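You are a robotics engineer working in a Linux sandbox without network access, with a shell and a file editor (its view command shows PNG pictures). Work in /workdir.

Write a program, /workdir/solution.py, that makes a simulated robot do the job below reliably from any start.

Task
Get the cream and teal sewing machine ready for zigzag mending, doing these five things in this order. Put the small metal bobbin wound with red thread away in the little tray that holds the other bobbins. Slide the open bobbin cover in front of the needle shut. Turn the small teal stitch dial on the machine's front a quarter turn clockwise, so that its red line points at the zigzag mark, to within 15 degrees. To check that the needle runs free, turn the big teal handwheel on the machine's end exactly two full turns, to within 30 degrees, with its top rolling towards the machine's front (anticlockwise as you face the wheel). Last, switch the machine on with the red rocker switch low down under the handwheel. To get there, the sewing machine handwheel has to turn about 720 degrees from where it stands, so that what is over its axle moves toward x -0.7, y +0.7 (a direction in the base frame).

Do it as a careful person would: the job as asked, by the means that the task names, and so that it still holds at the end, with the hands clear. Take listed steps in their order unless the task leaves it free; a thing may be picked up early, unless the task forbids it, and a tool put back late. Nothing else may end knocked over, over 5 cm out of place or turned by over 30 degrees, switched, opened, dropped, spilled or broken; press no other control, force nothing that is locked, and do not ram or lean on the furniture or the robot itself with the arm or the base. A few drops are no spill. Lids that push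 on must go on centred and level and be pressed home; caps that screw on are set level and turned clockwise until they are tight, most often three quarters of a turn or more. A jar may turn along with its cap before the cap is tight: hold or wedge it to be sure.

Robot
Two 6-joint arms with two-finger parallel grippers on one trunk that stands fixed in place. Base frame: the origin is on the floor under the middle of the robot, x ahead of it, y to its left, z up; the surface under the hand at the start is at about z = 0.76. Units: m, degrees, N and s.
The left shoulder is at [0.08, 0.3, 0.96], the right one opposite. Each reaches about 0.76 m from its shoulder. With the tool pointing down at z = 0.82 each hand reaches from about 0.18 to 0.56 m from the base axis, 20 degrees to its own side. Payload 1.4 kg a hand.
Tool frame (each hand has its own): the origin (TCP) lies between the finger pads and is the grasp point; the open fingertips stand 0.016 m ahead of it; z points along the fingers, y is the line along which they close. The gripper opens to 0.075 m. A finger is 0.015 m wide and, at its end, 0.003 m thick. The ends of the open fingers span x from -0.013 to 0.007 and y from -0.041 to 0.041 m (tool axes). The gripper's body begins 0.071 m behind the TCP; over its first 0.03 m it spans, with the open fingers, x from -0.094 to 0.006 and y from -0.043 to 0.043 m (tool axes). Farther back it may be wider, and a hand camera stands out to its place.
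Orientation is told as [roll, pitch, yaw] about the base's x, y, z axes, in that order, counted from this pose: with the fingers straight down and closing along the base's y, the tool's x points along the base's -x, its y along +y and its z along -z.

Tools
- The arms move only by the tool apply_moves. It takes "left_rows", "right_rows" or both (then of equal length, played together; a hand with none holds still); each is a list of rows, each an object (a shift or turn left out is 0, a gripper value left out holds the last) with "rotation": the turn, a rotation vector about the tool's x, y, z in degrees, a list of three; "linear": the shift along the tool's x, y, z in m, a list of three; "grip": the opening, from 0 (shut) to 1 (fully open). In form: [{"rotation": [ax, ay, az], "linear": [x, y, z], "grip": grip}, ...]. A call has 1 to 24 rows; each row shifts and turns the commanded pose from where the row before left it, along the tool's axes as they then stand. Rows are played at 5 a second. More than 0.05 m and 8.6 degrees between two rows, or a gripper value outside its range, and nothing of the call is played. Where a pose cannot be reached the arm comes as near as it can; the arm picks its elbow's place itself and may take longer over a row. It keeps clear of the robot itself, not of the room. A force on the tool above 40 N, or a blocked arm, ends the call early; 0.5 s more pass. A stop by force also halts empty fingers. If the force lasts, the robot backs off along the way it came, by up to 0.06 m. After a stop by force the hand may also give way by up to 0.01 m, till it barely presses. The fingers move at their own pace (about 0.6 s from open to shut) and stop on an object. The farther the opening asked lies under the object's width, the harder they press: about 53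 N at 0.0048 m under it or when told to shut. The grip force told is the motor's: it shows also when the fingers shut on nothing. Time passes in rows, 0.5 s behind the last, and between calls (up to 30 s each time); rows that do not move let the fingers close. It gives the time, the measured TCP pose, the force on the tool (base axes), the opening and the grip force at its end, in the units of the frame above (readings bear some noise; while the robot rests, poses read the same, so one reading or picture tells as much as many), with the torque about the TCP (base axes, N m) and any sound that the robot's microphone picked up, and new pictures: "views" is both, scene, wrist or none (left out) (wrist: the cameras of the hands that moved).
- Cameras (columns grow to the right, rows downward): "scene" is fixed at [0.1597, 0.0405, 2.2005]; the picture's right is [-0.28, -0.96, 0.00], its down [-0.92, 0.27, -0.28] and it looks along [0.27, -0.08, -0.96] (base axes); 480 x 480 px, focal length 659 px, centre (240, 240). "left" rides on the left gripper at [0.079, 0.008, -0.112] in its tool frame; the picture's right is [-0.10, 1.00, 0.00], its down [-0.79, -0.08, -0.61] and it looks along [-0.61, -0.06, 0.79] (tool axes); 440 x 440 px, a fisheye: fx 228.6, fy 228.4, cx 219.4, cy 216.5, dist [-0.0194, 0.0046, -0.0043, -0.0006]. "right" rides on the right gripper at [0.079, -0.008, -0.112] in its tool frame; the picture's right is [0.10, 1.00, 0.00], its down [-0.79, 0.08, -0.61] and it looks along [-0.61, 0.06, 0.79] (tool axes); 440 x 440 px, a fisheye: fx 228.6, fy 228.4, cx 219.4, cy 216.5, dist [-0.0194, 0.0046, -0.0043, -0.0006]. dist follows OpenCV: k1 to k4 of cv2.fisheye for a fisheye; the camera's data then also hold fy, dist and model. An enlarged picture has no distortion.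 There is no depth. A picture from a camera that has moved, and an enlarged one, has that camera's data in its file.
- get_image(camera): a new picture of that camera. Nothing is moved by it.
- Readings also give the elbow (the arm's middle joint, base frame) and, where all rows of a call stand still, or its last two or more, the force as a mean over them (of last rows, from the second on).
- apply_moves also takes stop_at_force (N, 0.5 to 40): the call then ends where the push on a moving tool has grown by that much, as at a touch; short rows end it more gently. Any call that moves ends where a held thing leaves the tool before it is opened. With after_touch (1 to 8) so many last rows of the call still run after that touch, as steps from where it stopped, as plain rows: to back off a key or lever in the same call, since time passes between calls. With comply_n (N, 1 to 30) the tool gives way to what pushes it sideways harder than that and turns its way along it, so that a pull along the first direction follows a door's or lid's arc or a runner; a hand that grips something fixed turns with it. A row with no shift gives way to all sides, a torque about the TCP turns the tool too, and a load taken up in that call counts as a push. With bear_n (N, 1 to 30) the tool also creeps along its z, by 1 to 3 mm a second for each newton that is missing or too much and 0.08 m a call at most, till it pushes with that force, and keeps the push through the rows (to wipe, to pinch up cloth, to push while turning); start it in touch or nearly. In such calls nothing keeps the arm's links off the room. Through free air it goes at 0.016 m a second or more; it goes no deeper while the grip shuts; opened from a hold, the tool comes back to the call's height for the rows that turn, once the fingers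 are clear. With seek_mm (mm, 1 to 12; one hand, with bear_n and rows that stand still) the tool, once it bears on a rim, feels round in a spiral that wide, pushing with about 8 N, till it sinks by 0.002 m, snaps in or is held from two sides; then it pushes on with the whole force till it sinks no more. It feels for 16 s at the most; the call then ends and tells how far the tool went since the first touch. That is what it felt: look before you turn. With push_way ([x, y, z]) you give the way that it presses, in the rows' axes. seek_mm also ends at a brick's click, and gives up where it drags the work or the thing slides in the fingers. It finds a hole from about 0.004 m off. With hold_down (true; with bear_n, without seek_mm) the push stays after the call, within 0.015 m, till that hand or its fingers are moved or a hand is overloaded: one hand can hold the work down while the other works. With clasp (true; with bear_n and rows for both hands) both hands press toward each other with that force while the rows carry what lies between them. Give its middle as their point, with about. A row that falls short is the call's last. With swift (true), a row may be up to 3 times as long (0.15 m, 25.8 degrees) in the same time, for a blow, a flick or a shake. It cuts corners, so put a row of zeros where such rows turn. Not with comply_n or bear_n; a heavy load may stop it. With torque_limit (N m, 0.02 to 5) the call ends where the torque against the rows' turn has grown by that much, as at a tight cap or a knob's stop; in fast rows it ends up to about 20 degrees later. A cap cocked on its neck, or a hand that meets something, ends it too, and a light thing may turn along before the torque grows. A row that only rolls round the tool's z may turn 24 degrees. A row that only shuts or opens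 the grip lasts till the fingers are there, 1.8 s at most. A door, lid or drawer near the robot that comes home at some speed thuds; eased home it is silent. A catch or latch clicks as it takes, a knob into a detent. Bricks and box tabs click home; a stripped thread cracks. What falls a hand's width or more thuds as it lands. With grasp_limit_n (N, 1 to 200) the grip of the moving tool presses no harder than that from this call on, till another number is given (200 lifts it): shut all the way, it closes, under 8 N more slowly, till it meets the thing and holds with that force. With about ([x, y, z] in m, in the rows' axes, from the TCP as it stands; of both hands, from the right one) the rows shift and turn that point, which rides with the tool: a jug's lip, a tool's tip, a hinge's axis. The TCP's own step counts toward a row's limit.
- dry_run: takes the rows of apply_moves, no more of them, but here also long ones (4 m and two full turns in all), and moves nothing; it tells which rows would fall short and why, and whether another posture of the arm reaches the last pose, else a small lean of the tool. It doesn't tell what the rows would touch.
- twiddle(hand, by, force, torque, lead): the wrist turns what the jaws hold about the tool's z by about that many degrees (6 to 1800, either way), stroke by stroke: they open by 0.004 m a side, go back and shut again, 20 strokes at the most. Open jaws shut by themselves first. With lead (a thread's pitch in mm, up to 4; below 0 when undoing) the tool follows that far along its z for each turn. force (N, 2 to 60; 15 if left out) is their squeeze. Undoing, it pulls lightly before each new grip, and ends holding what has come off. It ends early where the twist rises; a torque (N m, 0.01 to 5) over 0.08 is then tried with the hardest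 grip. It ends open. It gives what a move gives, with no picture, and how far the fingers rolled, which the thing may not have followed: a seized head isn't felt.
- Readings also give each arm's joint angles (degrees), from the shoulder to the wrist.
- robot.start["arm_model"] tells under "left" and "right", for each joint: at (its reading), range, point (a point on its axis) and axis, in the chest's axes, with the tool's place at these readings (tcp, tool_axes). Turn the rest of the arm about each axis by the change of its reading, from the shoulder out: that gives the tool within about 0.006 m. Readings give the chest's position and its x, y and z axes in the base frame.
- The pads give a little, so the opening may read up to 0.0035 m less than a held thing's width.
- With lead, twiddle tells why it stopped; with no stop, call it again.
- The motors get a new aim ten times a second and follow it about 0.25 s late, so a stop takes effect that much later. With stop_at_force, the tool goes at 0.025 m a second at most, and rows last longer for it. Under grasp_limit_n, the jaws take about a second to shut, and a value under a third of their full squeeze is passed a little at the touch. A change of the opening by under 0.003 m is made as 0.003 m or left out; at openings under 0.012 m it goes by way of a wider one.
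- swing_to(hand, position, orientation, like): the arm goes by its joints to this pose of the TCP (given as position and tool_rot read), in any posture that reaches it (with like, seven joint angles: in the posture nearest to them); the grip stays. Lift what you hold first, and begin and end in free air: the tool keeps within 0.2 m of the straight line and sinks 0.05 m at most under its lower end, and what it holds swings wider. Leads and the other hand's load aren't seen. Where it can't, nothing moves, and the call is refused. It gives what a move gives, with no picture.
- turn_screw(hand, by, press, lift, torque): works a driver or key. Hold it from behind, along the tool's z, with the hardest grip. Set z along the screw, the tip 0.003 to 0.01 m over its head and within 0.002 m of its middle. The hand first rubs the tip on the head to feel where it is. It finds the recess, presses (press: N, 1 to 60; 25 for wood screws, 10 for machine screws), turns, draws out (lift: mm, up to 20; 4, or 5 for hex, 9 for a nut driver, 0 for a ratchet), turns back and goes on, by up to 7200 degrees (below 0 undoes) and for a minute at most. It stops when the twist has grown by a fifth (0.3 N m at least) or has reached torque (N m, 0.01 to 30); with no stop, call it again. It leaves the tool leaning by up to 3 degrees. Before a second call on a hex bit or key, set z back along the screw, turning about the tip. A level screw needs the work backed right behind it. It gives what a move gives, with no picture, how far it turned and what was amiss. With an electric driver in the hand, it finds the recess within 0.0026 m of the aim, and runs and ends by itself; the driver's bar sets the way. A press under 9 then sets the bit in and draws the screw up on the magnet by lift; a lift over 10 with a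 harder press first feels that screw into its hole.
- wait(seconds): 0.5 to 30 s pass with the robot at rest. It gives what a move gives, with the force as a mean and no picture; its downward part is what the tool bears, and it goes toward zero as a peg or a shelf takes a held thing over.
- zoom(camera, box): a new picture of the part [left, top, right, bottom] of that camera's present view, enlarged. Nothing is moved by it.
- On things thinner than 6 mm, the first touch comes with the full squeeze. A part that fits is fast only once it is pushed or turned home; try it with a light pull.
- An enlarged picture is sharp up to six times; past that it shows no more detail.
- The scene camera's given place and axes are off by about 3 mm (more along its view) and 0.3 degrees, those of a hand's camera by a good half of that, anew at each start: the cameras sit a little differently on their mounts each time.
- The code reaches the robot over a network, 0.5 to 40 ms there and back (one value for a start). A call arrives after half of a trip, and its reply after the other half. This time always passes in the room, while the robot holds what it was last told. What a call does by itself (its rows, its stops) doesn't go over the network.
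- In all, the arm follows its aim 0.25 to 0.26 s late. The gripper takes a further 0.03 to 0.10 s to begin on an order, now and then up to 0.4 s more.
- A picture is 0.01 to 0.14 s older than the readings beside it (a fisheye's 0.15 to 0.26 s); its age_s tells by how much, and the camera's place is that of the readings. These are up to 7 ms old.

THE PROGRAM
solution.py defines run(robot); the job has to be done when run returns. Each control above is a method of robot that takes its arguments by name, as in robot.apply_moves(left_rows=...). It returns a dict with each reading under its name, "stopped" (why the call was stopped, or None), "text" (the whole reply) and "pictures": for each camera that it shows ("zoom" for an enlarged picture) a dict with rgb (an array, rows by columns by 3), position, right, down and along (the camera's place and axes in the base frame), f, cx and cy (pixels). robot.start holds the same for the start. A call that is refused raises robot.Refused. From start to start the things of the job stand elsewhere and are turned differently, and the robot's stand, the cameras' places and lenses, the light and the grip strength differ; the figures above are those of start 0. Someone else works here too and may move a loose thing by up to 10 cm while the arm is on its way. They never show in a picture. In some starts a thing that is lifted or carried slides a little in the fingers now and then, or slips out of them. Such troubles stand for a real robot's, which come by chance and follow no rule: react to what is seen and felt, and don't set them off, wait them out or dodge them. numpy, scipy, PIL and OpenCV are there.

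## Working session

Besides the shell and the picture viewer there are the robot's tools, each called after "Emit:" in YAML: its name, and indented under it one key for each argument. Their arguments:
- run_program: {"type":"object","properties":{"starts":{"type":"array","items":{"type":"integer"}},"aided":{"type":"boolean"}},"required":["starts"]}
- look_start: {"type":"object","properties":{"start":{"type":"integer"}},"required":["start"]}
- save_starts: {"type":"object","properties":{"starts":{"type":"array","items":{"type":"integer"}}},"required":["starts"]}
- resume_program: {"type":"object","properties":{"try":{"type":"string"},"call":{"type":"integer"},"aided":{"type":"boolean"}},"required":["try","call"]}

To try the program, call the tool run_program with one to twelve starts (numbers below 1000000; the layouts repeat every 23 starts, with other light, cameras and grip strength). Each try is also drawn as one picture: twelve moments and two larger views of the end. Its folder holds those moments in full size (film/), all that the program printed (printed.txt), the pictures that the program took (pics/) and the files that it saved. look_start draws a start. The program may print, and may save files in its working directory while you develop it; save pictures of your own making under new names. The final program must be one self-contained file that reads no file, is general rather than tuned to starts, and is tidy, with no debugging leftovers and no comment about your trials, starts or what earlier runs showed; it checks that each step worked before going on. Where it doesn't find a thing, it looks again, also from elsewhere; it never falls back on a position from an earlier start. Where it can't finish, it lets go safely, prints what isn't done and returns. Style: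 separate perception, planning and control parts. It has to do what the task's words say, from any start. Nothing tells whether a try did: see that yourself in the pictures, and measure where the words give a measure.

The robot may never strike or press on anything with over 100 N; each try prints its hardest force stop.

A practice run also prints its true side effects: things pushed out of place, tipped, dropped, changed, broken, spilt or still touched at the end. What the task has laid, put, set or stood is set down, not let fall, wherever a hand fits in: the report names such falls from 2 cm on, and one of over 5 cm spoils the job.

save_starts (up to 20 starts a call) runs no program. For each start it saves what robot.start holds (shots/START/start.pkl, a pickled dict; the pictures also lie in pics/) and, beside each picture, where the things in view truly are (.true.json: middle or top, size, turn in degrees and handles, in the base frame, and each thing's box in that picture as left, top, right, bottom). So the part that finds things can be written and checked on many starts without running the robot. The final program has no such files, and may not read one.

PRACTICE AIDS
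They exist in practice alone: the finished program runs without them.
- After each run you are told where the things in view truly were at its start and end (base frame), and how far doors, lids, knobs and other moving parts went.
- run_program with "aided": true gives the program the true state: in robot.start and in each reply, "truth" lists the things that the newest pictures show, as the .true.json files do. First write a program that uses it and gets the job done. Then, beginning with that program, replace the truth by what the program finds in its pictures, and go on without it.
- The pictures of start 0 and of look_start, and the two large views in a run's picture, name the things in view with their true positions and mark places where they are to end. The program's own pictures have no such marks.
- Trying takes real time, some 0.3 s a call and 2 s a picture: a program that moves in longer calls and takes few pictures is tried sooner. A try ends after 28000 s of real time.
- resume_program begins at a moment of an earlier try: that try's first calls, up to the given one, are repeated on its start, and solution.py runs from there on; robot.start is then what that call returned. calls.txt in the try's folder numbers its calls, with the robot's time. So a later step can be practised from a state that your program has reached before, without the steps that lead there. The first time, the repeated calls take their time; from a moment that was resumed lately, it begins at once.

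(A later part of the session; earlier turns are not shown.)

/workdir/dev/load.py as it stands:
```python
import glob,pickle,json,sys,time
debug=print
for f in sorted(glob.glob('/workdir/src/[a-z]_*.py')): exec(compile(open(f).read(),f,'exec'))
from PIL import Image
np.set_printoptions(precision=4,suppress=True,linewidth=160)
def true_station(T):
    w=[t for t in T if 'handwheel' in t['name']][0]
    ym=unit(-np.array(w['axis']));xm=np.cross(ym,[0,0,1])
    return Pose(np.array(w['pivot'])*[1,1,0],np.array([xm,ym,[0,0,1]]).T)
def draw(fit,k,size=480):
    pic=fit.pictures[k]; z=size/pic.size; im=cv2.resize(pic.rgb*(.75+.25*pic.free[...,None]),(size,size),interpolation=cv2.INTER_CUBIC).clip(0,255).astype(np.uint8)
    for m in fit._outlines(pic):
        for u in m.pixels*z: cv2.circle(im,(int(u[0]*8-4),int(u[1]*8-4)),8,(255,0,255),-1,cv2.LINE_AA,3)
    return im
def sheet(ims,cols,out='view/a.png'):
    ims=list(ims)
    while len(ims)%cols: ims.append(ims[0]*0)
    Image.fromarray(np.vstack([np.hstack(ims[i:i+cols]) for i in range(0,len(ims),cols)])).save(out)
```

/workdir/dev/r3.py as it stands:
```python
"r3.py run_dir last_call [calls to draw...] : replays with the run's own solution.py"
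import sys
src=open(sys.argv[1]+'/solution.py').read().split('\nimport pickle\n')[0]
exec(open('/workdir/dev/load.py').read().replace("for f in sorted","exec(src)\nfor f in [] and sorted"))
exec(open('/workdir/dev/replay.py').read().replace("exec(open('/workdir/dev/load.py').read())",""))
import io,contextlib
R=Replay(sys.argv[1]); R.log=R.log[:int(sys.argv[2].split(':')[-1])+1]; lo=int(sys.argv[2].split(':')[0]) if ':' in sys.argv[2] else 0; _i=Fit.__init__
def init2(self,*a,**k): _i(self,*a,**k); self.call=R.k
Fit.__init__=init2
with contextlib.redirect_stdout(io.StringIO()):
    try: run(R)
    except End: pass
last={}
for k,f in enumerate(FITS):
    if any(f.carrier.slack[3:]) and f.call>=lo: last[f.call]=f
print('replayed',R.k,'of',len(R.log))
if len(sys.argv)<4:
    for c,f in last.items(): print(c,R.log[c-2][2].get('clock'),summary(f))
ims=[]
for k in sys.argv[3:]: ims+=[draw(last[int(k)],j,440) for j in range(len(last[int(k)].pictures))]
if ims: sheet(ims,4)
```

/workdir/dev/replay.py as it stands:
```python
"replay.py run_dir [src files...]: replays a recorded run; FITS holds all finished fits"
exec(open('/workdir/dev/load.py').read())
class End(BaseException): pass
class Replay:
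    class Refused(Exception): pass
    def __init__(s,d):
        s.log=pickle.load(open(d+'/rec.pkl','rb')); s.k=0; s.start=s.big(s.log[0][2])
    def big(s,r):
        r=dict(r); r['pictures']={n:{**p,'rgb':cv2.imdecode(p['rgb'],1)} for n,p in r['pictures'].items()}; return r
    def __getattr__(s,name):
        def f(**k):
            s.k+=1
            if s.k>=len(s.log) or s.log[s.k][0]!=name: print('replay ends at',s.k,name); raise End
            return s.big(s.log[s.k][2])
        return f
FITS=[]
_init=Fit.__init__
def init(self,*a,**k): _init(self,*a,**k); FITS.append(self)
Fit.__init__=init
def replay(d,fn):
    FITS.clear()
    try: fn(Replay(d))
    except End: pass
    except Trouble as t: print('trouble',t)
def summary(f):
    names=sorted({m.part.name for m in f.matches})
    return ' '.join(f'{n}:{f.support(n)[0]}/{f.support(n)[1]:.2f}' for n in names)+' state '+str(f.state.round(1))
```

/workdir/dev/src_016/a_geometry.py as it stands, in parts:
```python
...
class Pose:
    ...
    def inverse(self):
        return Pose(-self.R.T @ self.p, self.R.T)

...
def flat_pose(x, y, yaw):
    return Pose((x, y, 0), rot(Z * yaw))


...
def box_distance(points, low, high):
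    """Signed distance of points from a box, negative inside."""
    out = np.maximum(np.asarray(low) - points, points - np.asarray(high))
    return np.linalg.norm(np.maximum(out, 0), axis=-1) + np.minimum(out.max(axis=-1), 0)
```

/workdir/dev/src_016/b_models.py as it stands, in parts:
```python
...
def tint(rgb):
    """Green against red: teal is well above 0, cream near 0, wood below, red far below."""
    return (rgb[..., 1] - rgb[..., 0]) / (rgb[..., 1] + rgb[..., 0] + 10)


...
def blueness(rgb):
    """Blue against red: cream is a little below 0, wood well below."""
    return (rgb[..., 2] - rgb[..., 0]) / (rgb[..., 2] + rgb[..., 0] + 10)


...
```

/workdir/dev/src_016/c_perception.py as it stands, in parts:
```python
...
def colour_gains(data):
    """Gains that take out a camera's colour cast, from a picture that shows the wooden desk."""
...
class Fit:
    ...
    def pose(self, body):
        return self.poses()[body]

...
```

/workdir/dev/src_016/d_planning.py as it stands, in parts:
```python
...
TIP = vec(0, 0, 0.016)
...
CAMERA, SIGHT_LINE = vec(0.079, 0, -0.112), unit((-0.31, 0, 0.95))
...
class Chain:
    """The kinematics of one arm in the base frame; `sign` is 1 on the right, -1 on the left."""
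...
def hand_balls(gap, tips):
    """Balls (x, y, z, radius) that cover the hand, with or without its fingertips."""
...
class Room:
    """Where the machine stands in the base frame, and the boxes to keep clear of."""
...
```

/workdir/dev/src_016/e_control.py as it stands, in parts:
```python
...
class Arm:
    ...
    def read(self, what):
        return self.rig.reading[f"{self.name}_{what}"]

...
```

View /workdir/view/a.png

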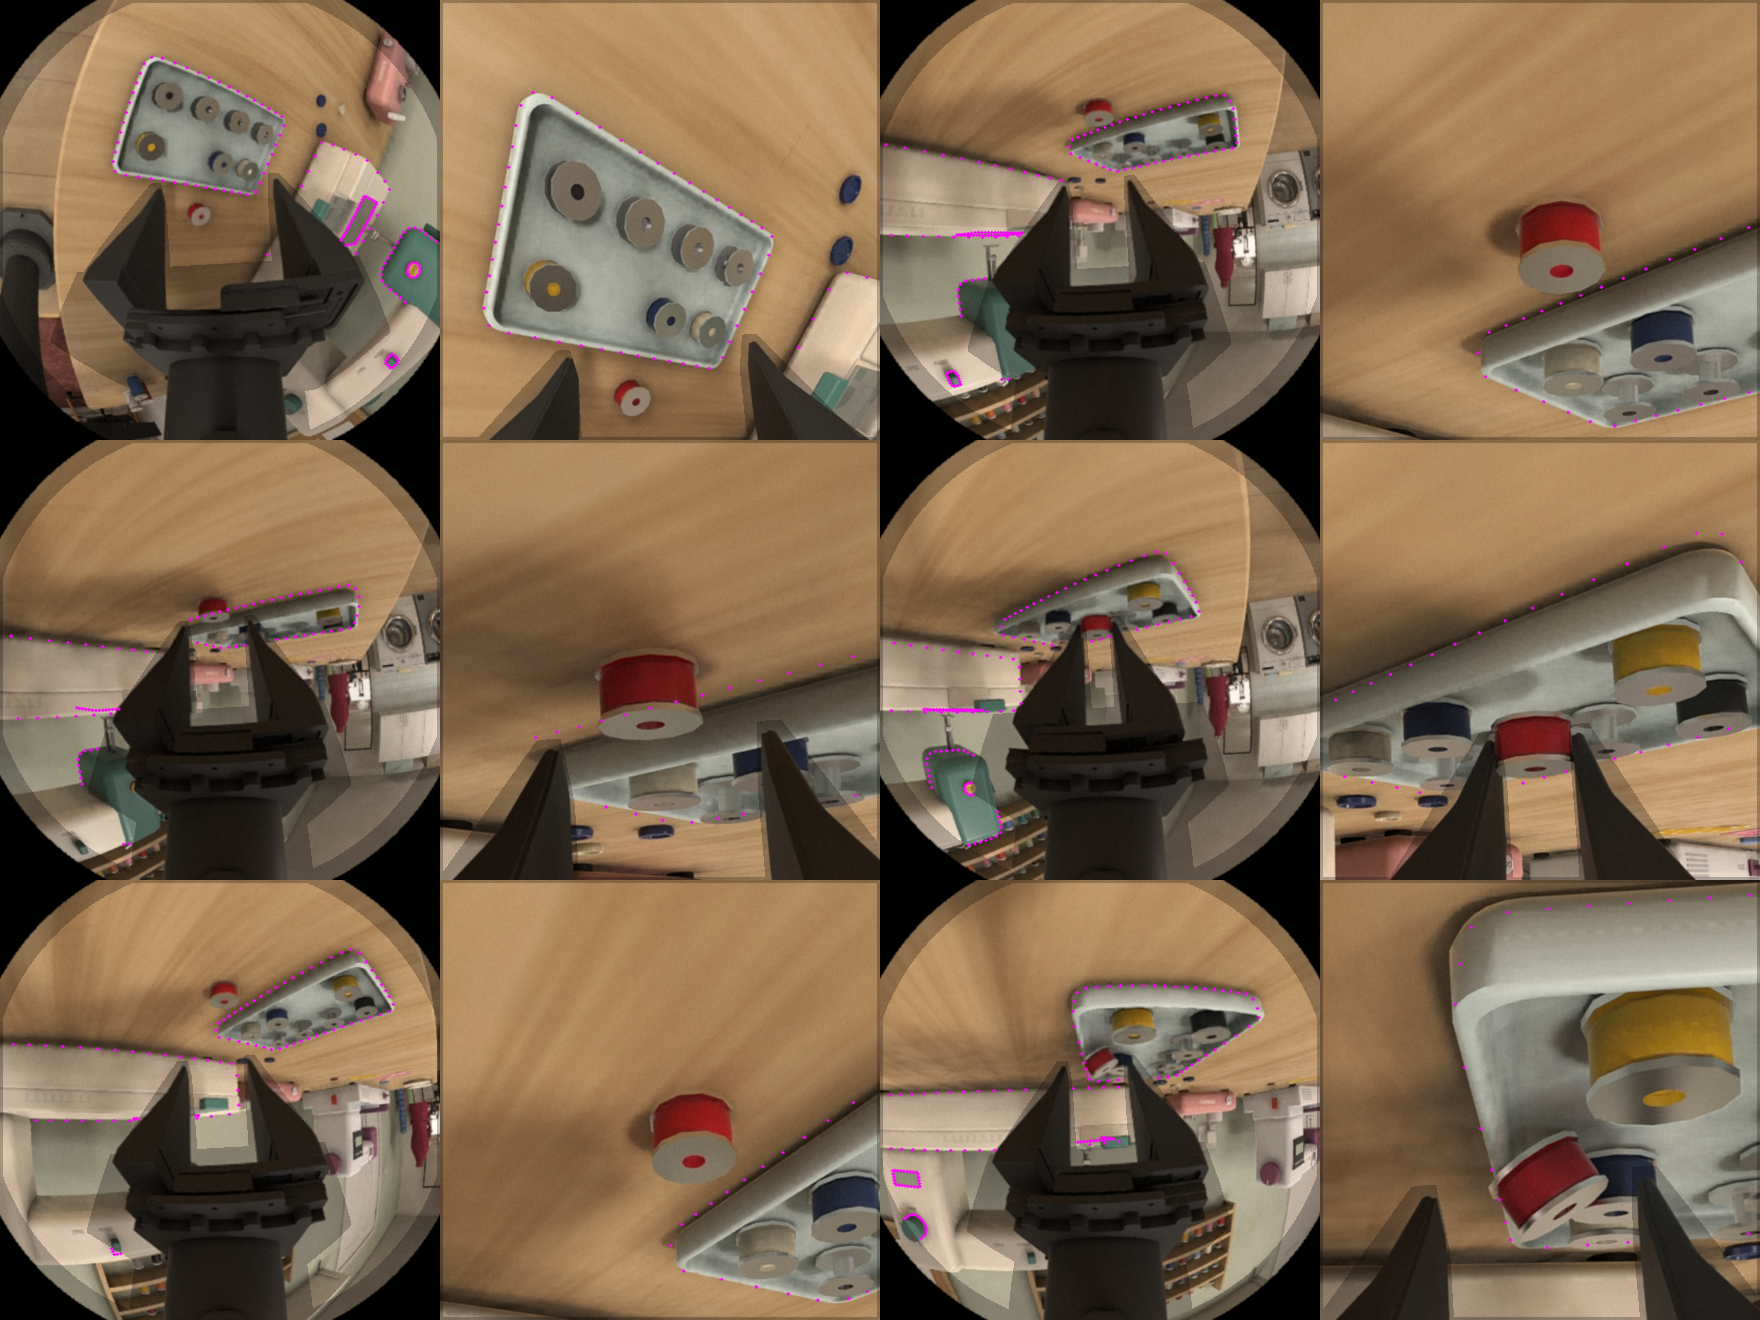

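```bash
cd /workdir && cat > dev/t_cue.py <<'EOF'
exec(open('/workdir/dev/replay.py').read())
R=Replay(sys.argv[1]); ims=[]; g=colour_gains(R.start['pictures']['left'])
for k in sys.argv[2:]:
    rgb=(list(R.big(R.log[int(k)][2])['pictures'].values())[0]['rgb']*g).astype(np.float32); b=cv2.GaussianBlur(rgb,(0,0),.7)
    ims.append(cv2.resize(rgb,(440,440)).clip(0,255).astype(np.uint8))
    for t in ((tint(b)+0.2)/0.3,(blueness(b)+0.4)/0.5):
        ims.append(cv2.resize(cv2.applyColorMap((np.clip(t,0,1)*255).astype(np.uint8),cv2.COLORMAP_JET)[...,::-1],(440,440)))
sheet(ims,3)
EOF
python dev/t_cue.py runs/016_start26 54 53 31
```

```text
(no output)
```

View /workdir/view/a.png

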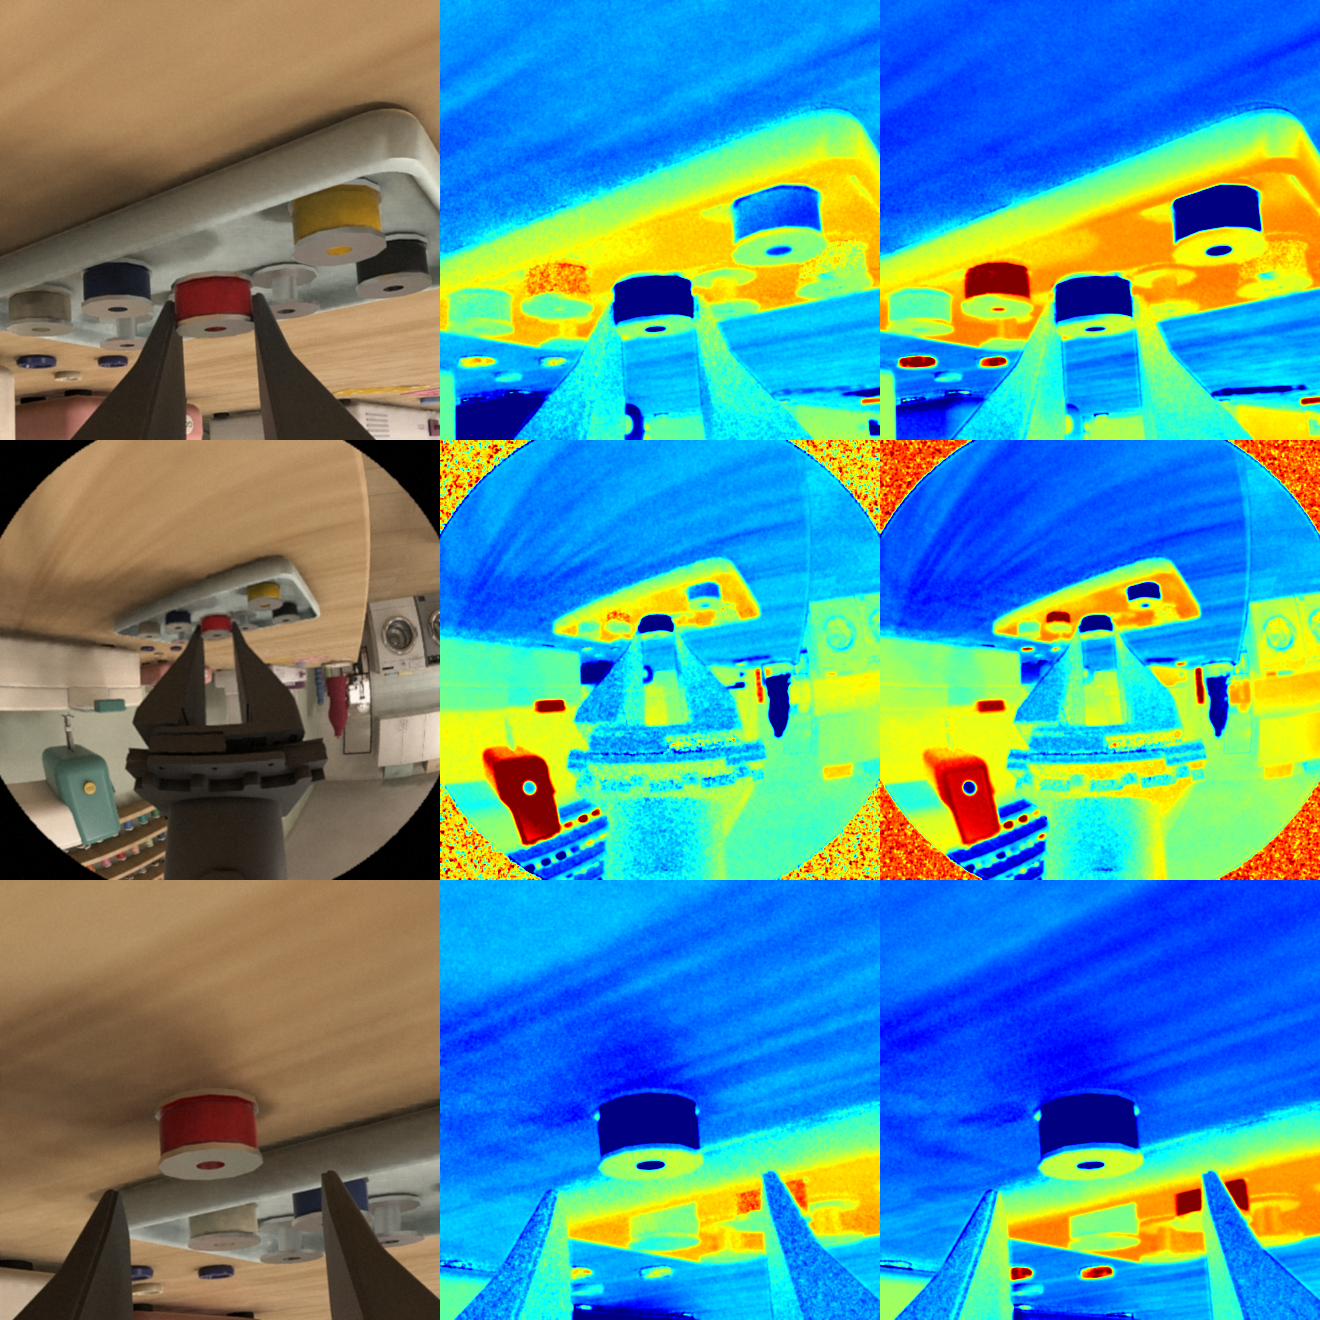

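```bash
cd /workdir && tail -32 runs/016_start32/printed.txt | head -12; time python dev/r3.py runs/016_start32 505:572; ls runs/016_start32/film
```

```text
 hold 0.0716 [-0.3  0.4  0.6] [-0.2  0.1 -1.5]
 hold 0.0711 [1.  0.  0.4] [-0.  -0.3 -0.6]
 hold 0.0716 [ 0.2 -0.9  0.6] [-0.1  0.1 -1.2]
count 525.9 238.3 468.2
 hold 0.0711 [-0.3 -0.  -0.5] [0.2 0.2 2.3]
 hold 0.0716 [-0.3  0.8  0.4] [ 0.3 -0.1 -0.5]
 hold 0.0712 [0.2 1.2 0.9] [-0.   0.4 -2. ]
 hold 0.0716 [-0.3  0.9  0.6] [-0.2  0.  -1.5]
 hold 0.0712 [-0.4 -1.7  0.5] [-0.1  0.2 -1.2]
count 750.9 204.1 579.2
 hold 0.0711 [ 0.  -0.3 -0.7] [-0.4  0.4  1.5]
count 719.8 -32.9 626.9
replayed 572 of 573
506 640.1 bed:13/0.21 button:2/0.25 display:11/0.92 head:13/0.52 slider:10/0.91 switch:70/0.83 state [-0.5  1.6  0.   1.  -0.9  0.5]
513 645.1 bed:18/0.28 button:1/0.14 display:12/0.92 head:13/0.52 slider:10/0.91 switch:67/0.80 state [-0.2  0.   0.1  0.   0.  -0.1]
523 657.8 bed:14/0.52 button:7/0.64 dial:40/0.87 display:93/0.97 head:25/0.74 plate:31/0.74 slider:5/0.62 switch:0/0.00 state [ 0.7 -0.7 -0.5 -0.4 -0.5 -0.1]
526 661.8 bed:22/0.39 button:0/0.00 display:28/0.97 head:12/0.44 plate:11/0.32 slider:1/0.10 switch:68/0.87 state [-0.5  0.4  0.5  0.2  0.7 -0.1]
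533 667.6 bed:9/0.14 button:0/0.00 display:20/0.91 head:14/0.56 slider:6/0.55 switch:71/0.85 state [ 0.  -1.4 -0.8  0.3 -0.4 -0.6]
545 680.9 bed:5/0.09 button:0/0.00 dial:16/0.76 display:38/0.93 head:14/0.64 slider:8/0.73 switch:53/0.75 state [-0.1  0.6  0.2  0.   0.1  0.4]
566 709.4 bed:11/0.46 button:6/0.55 dial:40/0.87 display:92/0.96 head:22/0.63 plate:33/0.72 slider:8/0.80 switch:0/0.00 state [ 0.6 -0.1 -0.3 -0.3 -0.6  0.2]
571 714.6 bed:11/0.48 button:7/0.64 dial:34/0.76 display:91/0.95 head:22/0.63 plate:34/0.74 slider:11/0.79 switch:0/0.00 state [-0.8  1.   0.8 -0.  -0.2  0.1]
00_0s.png
01_38s.png
02_60s.png
03_97s.png
04_124s.png
05_180s.png
06_228s.png
07_316s.png
08_396s.png
09_549s.png
10_643s.png
11_720s.png
real	0m22.569s
user	0m21.990s
sys	0m0.332s
```

View /workdir/runs/016_start32/film.png

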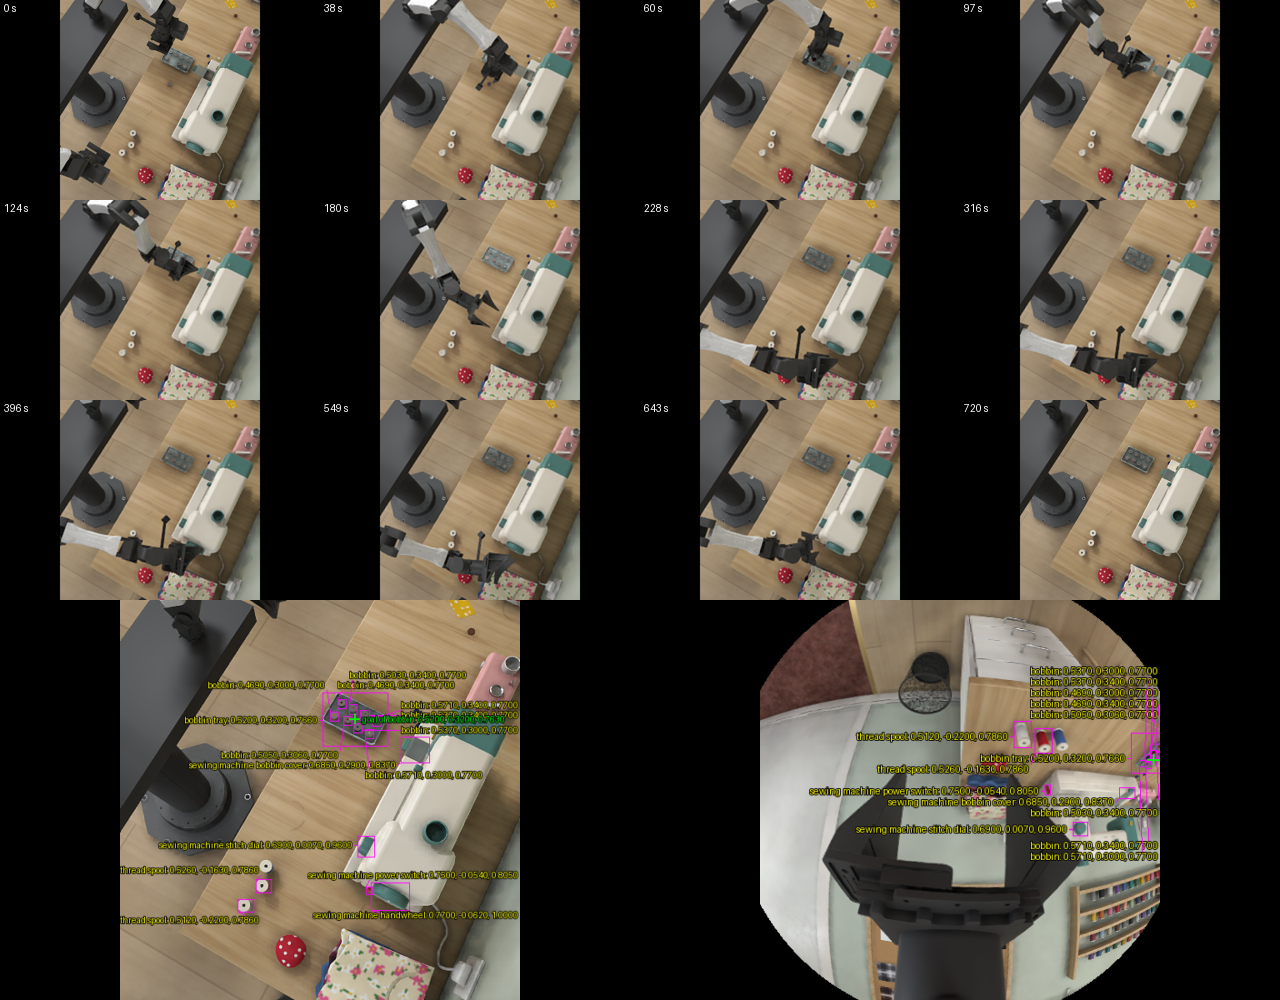

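```bash
cd /workdir && python dev/r3.py runs/016_start32 495:572 506 545 523 566; cat > dev/t_clear.py <<'EOF'
exec(open('/workdir/dev/replay.py').read())
R=Replay(sys.argv[1]); room=Room(flat_pose(*eval(sys.argv[2]))); lo,hi=map(int,sys.argv[3].split(':')); name=sys.argv[4]; ch=Chain(1 if name=='right' else -1)
for k in range(lo,min(hi,len(R.log))):
    n,a,r=R.log[k]
    if n!='apply_moves' or name+'_rows' not in a: continue
    q=np.delete(np.array(r[name+'_joint angles']),2); gap=r[name+'_finger_gap']; T=room.station.inverse@ch.pose(q); B=hand_balls(gap,True)
    d={nm:(box_distance(T(B[:,:3]),*b)-B[:,3]) for nm,b in room.boxes.items()}
    o=sorted(d,key=lambda n:d[n].min())[:3]
    print(k,r['clock'],(T(TIP)*1e3).round(),'cam',(T(CAMERA)*1e3).round(),[(n,int(d[n].argmin()),round(d[n].min()*1e3)) for n in o],q.round(),r[name+'_wrist_force'])
EOF
python dev/t_clear.py runs/016_start32 "(.77,-.05,0)" 488:548 right | cut -c1-220
```

```text
replayed 572 of 573
488 611.7 [   3.   -7. 1016.] cam [-142.   30. 1033.] [('wheel', 14, -11), ('pillar', 30, 0), ('dial', 12, 58)] [ 15.  61.  52. -16.  87.  90.] [5.2, 1.3, -0.5]
489 613.0 [   1.   -6. 1014.] cam [-143.   30. 1034.] [('wheel', 14, -11), ('pillar', 30, 0), ('dial', 12, 56)] [ 15.  60.  52. -15.  87.  91.] [-0.1, 0.5, -2.3]
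490 614.5 [   2.  -47. 1011.] cam [-143.  -10. 1033.] [('wheel', 15, 20), ('pillar', 30, 40), ('dial', 0, 77)] [ 11.  58.  58. -17.  83.  90.] [7.9, 2.6, -1.4]
491 619.9 [ -48.  -61. 1064.] cam [-170. -122.  999.] [('pillar', 30, 37), ('wheel', 30, 56), ('dial', 30, 118)] [  7.  46.  62. -14.  58.  20.] [-8.8, -0.4, -1.3]
492 625.2 [ -34.  -77. 1022.] cam [ -10. -224. 1002.] [('wheel', 29, 51), ('pillar', 29, 71), ('dial', 29, 112)] [  2.  60.  57. -28.  24. -75.] [-8.1, 0.2, 2.9]
493 626.9 [ -44.  -76. 1020.] cam [  -4. -220. 1027.] [('wheel', 29, 54), ('pillar', 14, 74), ('dial', 29, 117)] [  1.  64.  56. -31.  17. -94.] [-6.5, -0.3, -0.1]
496 633.6 [-81. -48. 859.] cam [-208. -124.  830.] [('spools', 0, -10), ('pin cushion', 0, 16), ('bed', 30, 26)] [ 12.  53.  81. -22.  68.  -0.] [0.2, -0.1, -3.3]
497 634.5 [-84. -47. 856.] cam [-215. -116.  830.] [('spools', 0, -9), ('bed', 30, 24), ('pin cushion', 0, 26)] [ 12.  53.  82. -22.  70.   3.] [3.0, 0.1, -1.5]
500 636.5 [-56. -13. 851.] cam [-183.  -88.  822.] [('spools', 0, -8), ('pillar', 29, 3), ('bed', 30, 13)] [ 14.  62.  66. -16.  68.   5.] [-7.3, -2.6, 3.3]
501 637.4 [-56.  -8. 848.] cam [-182.  -85.  819.] [('spools', 0, -7), ('pillar', 29, 4), ('bed', 30, 10)] [ 14.  63.  65. -17.  67.   5.] [-16.1, -2.5, 5.5]
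502 638.3 [-55.  -8. 848.] cam [-181.  -85.  816.] [('spools', 0, -6), ('pillar', 29, 3), ('bed', 30, 11)] [ 14.  63.  66. -18.  67.   5.] [-0.6, 1.5, 5.1]
503 639.2 [-56. -10. 847.] cam [-181.  -87.  816.] [('spools', 0, -6), ('pillar', 29, 3), ('bed', 30, 10)] [ 14.  63.  66. -18.  66.   5.] [-11.9, -1.0, 5.5]
504 640.1 [-55. -12. 848.] cam [-181.  -89.  817.] [('spools', 0, -6), ('pillar', 29, 3), ('bed', 30, 10)] [ 14.  63.  65. -18.  66.   5.] [-9.1, 0.1, 6.2]
507 641.5 [-56. -13. 849.] cam [-182.  -89.  822.] [('spools', 0, -7), ('pillar', 29, 3), ('bed', 30, 12)] [ 14.  63.  64. -15.  67.   5.] [-4.9, -1.1, 1.1]
508 642.4 [-55. -14. 848.] cam [-182.  -92.  823.] [('spools', 0, -6), ('pillar', 29, 3), ('bed', 30, 11)] [ 14.  63.  63. -13.  67.   4.] [-8.5, -1.8, 3.1]
509 643.3 [-55. -15. 848.] cam [-181.  -93.  823.] [('spools', 0, -6), ('pillar', 29, 2), ('bed', 30, 10)] [ 14.  63.  63. -13.  67.   4.] [-4.6, 0.2, 5.1]
510 644.2 [-54. -15. 849.] cam [-180.  -93.  821.] [('spools', 0, -5), ('pillar', 29, 2), ('bed', 30, 11)] [ 14.  63.  64. -14.  66.   4.] [-3.3, 1.0, 6.0]
511 645.1 [-55. -16. 848.] cam [-181.  -94.  821.] [('spools', 0, -5), ('pillar', 29, 2), ('bed', 30, 10)] [ 13.  63.  64. -14.  66.   4.] [-12.5, 0.8, 6.7]
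514 646.5 [-55. -15. 849.] cam [-182.  -93.  824.] [('spools', 0, -6), ('pillar', 29, 3), ('bed', 30, 12)] [ 14.  63.  63. -13.  66.   4.] [-5.2, -0.4, 1.5]
515 647.4 [-55. -14. 849.] cam [-182.  -92.  823.] [('spools', 0, -6), ('pillar', 29, 3), ('bed', 30, 12)] [ 14.  63.  63. -13.  67.   4.] [-10.4, -1.4, 3.3]
516 648.3 [-56. -14. 848.] cam [-182.  -92.  822.] [('spools', 0, -6), ('pillar', 29, 3), ('bed', 30, 10)] [ 14.  63.  63. -13.  67.   4.] [-8.9, -1.5, 4.2]
517 649.2 [-55. -14. 847.] cam [-180.  -92.  820.] [('spools', 0, -5), ('pillar', 29, 2), ('bed', 30, 10)] [ 14.  63.  63. -14.  66.   4.] [-11.5, -0.9, 5.6]
518 650.1 [-55. -14. 847.] cam [-180.  -92.  821.] [('spools', 0, -5), ('pillar', 29, 3), ('bed', 30, 10)] [ 14.  63.  63. -14.  66.   4.] [-7.3, 0.3, 5.3]
519 650.9 [-55. -14. 847.] cam [-180.  -92.  821.] [('spools', 0, -5), ('pillar', 29, 3), ('bed', 30, 10)] [ 14.  63.  63. -14.  66.   4.] [-7.0, 0.4, 6.3]
520 653.0 [-92. -44. 866.] cam [-218. -122.  840.] [('spools', 0, 0), ('pin cushion', 0, 28), ('bed', 30, 38)] [ 11.  51.  82. -20.  64.   3.] [5.0, 2.0, -2.8]
521 657.8 [-128.   55.  926.] cam [-269.   52.  874.] [('dial', 29, 43), ('pillar', 14, 55), ('small things', 0, 68)] [ 36.  48.  83. -27. 126.   7.] [3.1, 2.3, -1.2]
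524 661.8 [-80. -42. 865.] cam [-211. -111.  842.] [('spools', 0, 3), ('pillar', 29, 26), ('bed', 30, 30)] [ 12.  53.  78. -17.  69.   5.] [-6.9, -1.6, 0.2]
527 663.8 [-48. -29. 850.] cam [-178.  -99.  823.] [('pillar', 29, -5), ('spools', 0, -3), ('bed', 30, 12)] [ 13.  62.  65. -15.  70.   4.] [-8.1, -2.9, 1.9]
528 664.9 [-45. -29. 844.] cam [-175.  -99.  816.] [('pillar', 29, -5), ('spools', 0, -1), ('bed', 30, 5)] [ 13.  64.  64. -16.  70.   4.] [-1.8, -2.4, 1.0]
529 665.8 [-46. -28. 843.] cam [-176.  -98.  816.] [('pillar', 29, -5), ('spools', 0, -2), ('bed', 30, 4)] [ 13.  64.  64. -16.  70.   4.] [1.3, -1.7, 3.2]
530 666.7 [-47. -28. 839.] cam [-178.  -98.  813.] [('pillar', 29, -5), ('spools', 0, -4), ('bed', 30, 1)] [ 13.  64.  64. -16.  70.   4.] [-2.2, -2.9, 2.5]
531 667.6 [-47. -28. 841.] cam [-178.  -98.  815.] [('pillar', 29, -6), ('spools', 0, -4), ('bed', 30, 3)] [ 13.  64.  64. -15.  70.   4.] [6.1, 0.4, -2.2]
534 668.8 [-48. -29. 843.] cam [-179.  -99.  820.] [('pillar', 29, -5), ('spools', 0, -4), ('bed', 30, 5)] [ 13.  63.  63. -12.  70.   4.] [-6.9, -2.9, 0.9]
535 669.8 [-48. -28. 843.] cam [-178.  -99.  820.] [('pillar', 29, -6), ('spools', 0, -4), ('bed', 30, 4)] [ 13.  64.  63. -12.  70.   3.] [-4.5, -3.1, 0.6]
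536 670.7 [-48. -28. 842.] cam [-179.  -98.  819.] [('pillar', 29, -6), ('spools', 0, -4), ('bed', 30, 3)] [ 13.  64.  63. -12.  70.   3.] [-8.0, -5.6, 2.4]
537 671.6 [-47. -27. 843.] cam [-178.  -99.  819.] [('pillar', 29, -6), ('spools', 0, -3), ('bed', 30, 4)] [ 13.  64.  62. -12.  70.   3.] [-7.0, -5.4, 1.7]
538 672.5 [-47. -27. 843.] cam [-177.  -98.  819.] [('pillar', 29, -6), ('spools', 0, -3), ('bed', 30, 4)] [ 13.  64.  62. -12.  70.   3.] [-7.5, -5.8, 2.0]
539 676.6 [-50.  -1. 851.] cam [-176.  -78.  822.] [('spools', 0, -1), ('pillar', 29, -1), ('bed', 30, 5)] [ 15.  64.  62. -14.  69.   4.] [-4.1, -1.2, 1.3]
540 678.1 [-22. -18. 836.] cam [-152.  -89.  810.] [('pillar', 29, 15), ('bed', 29, 15), ('spools', 0, 23)] [14. 73. 47. -6. 70.  4.] [-3.8, -0.6, 1.3]
541 679.0 [-24. -18. 827.] cam [-153.  -90.  803.] [('bed', 29, 15), ('pillar', 29, 15), ('desk', 0, 18)] [14. 74. 46. -6. 70.  4.] [-8.7, -1.7, 3.0]
542 680.0 [-22. -18. 829.] cam [-151.  -90.  805.] [('bed', 29, 15), ('pillar', 29, 15), ('desk', 0, 20)] [13. 74. 45. -6. 69.  3.] [-15.7, -4.1, 2.7]
543 680.9 [-23. -16. 828.] cam [-152.  -89.  804.] [('bed', 29, 13), ('pillar', 29, 13), ('desk', 0, 19)] [14. 74. 45. -6. 69.  3.] [16.3, 3.7, -3.4]
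546 682.1 [-21. -12. 829.] cam [-152.  -83.  803.] [('bed', 29, 10), ('pillar', 29, 10), ('desk', 0, 18)] [14. 74. 46. -7. 71.  4.] [2.5, 0.6, -0.3]
547 683.0 [-23. -12. 828.] cam [-153.  -83.  804.] [('bed', 29, 10), ('pillar', 29, 10), ('desk', 0, 18)] [14. 74. 46. -6. 71.  4.] [-5.9, -1.9, 0.5]
```

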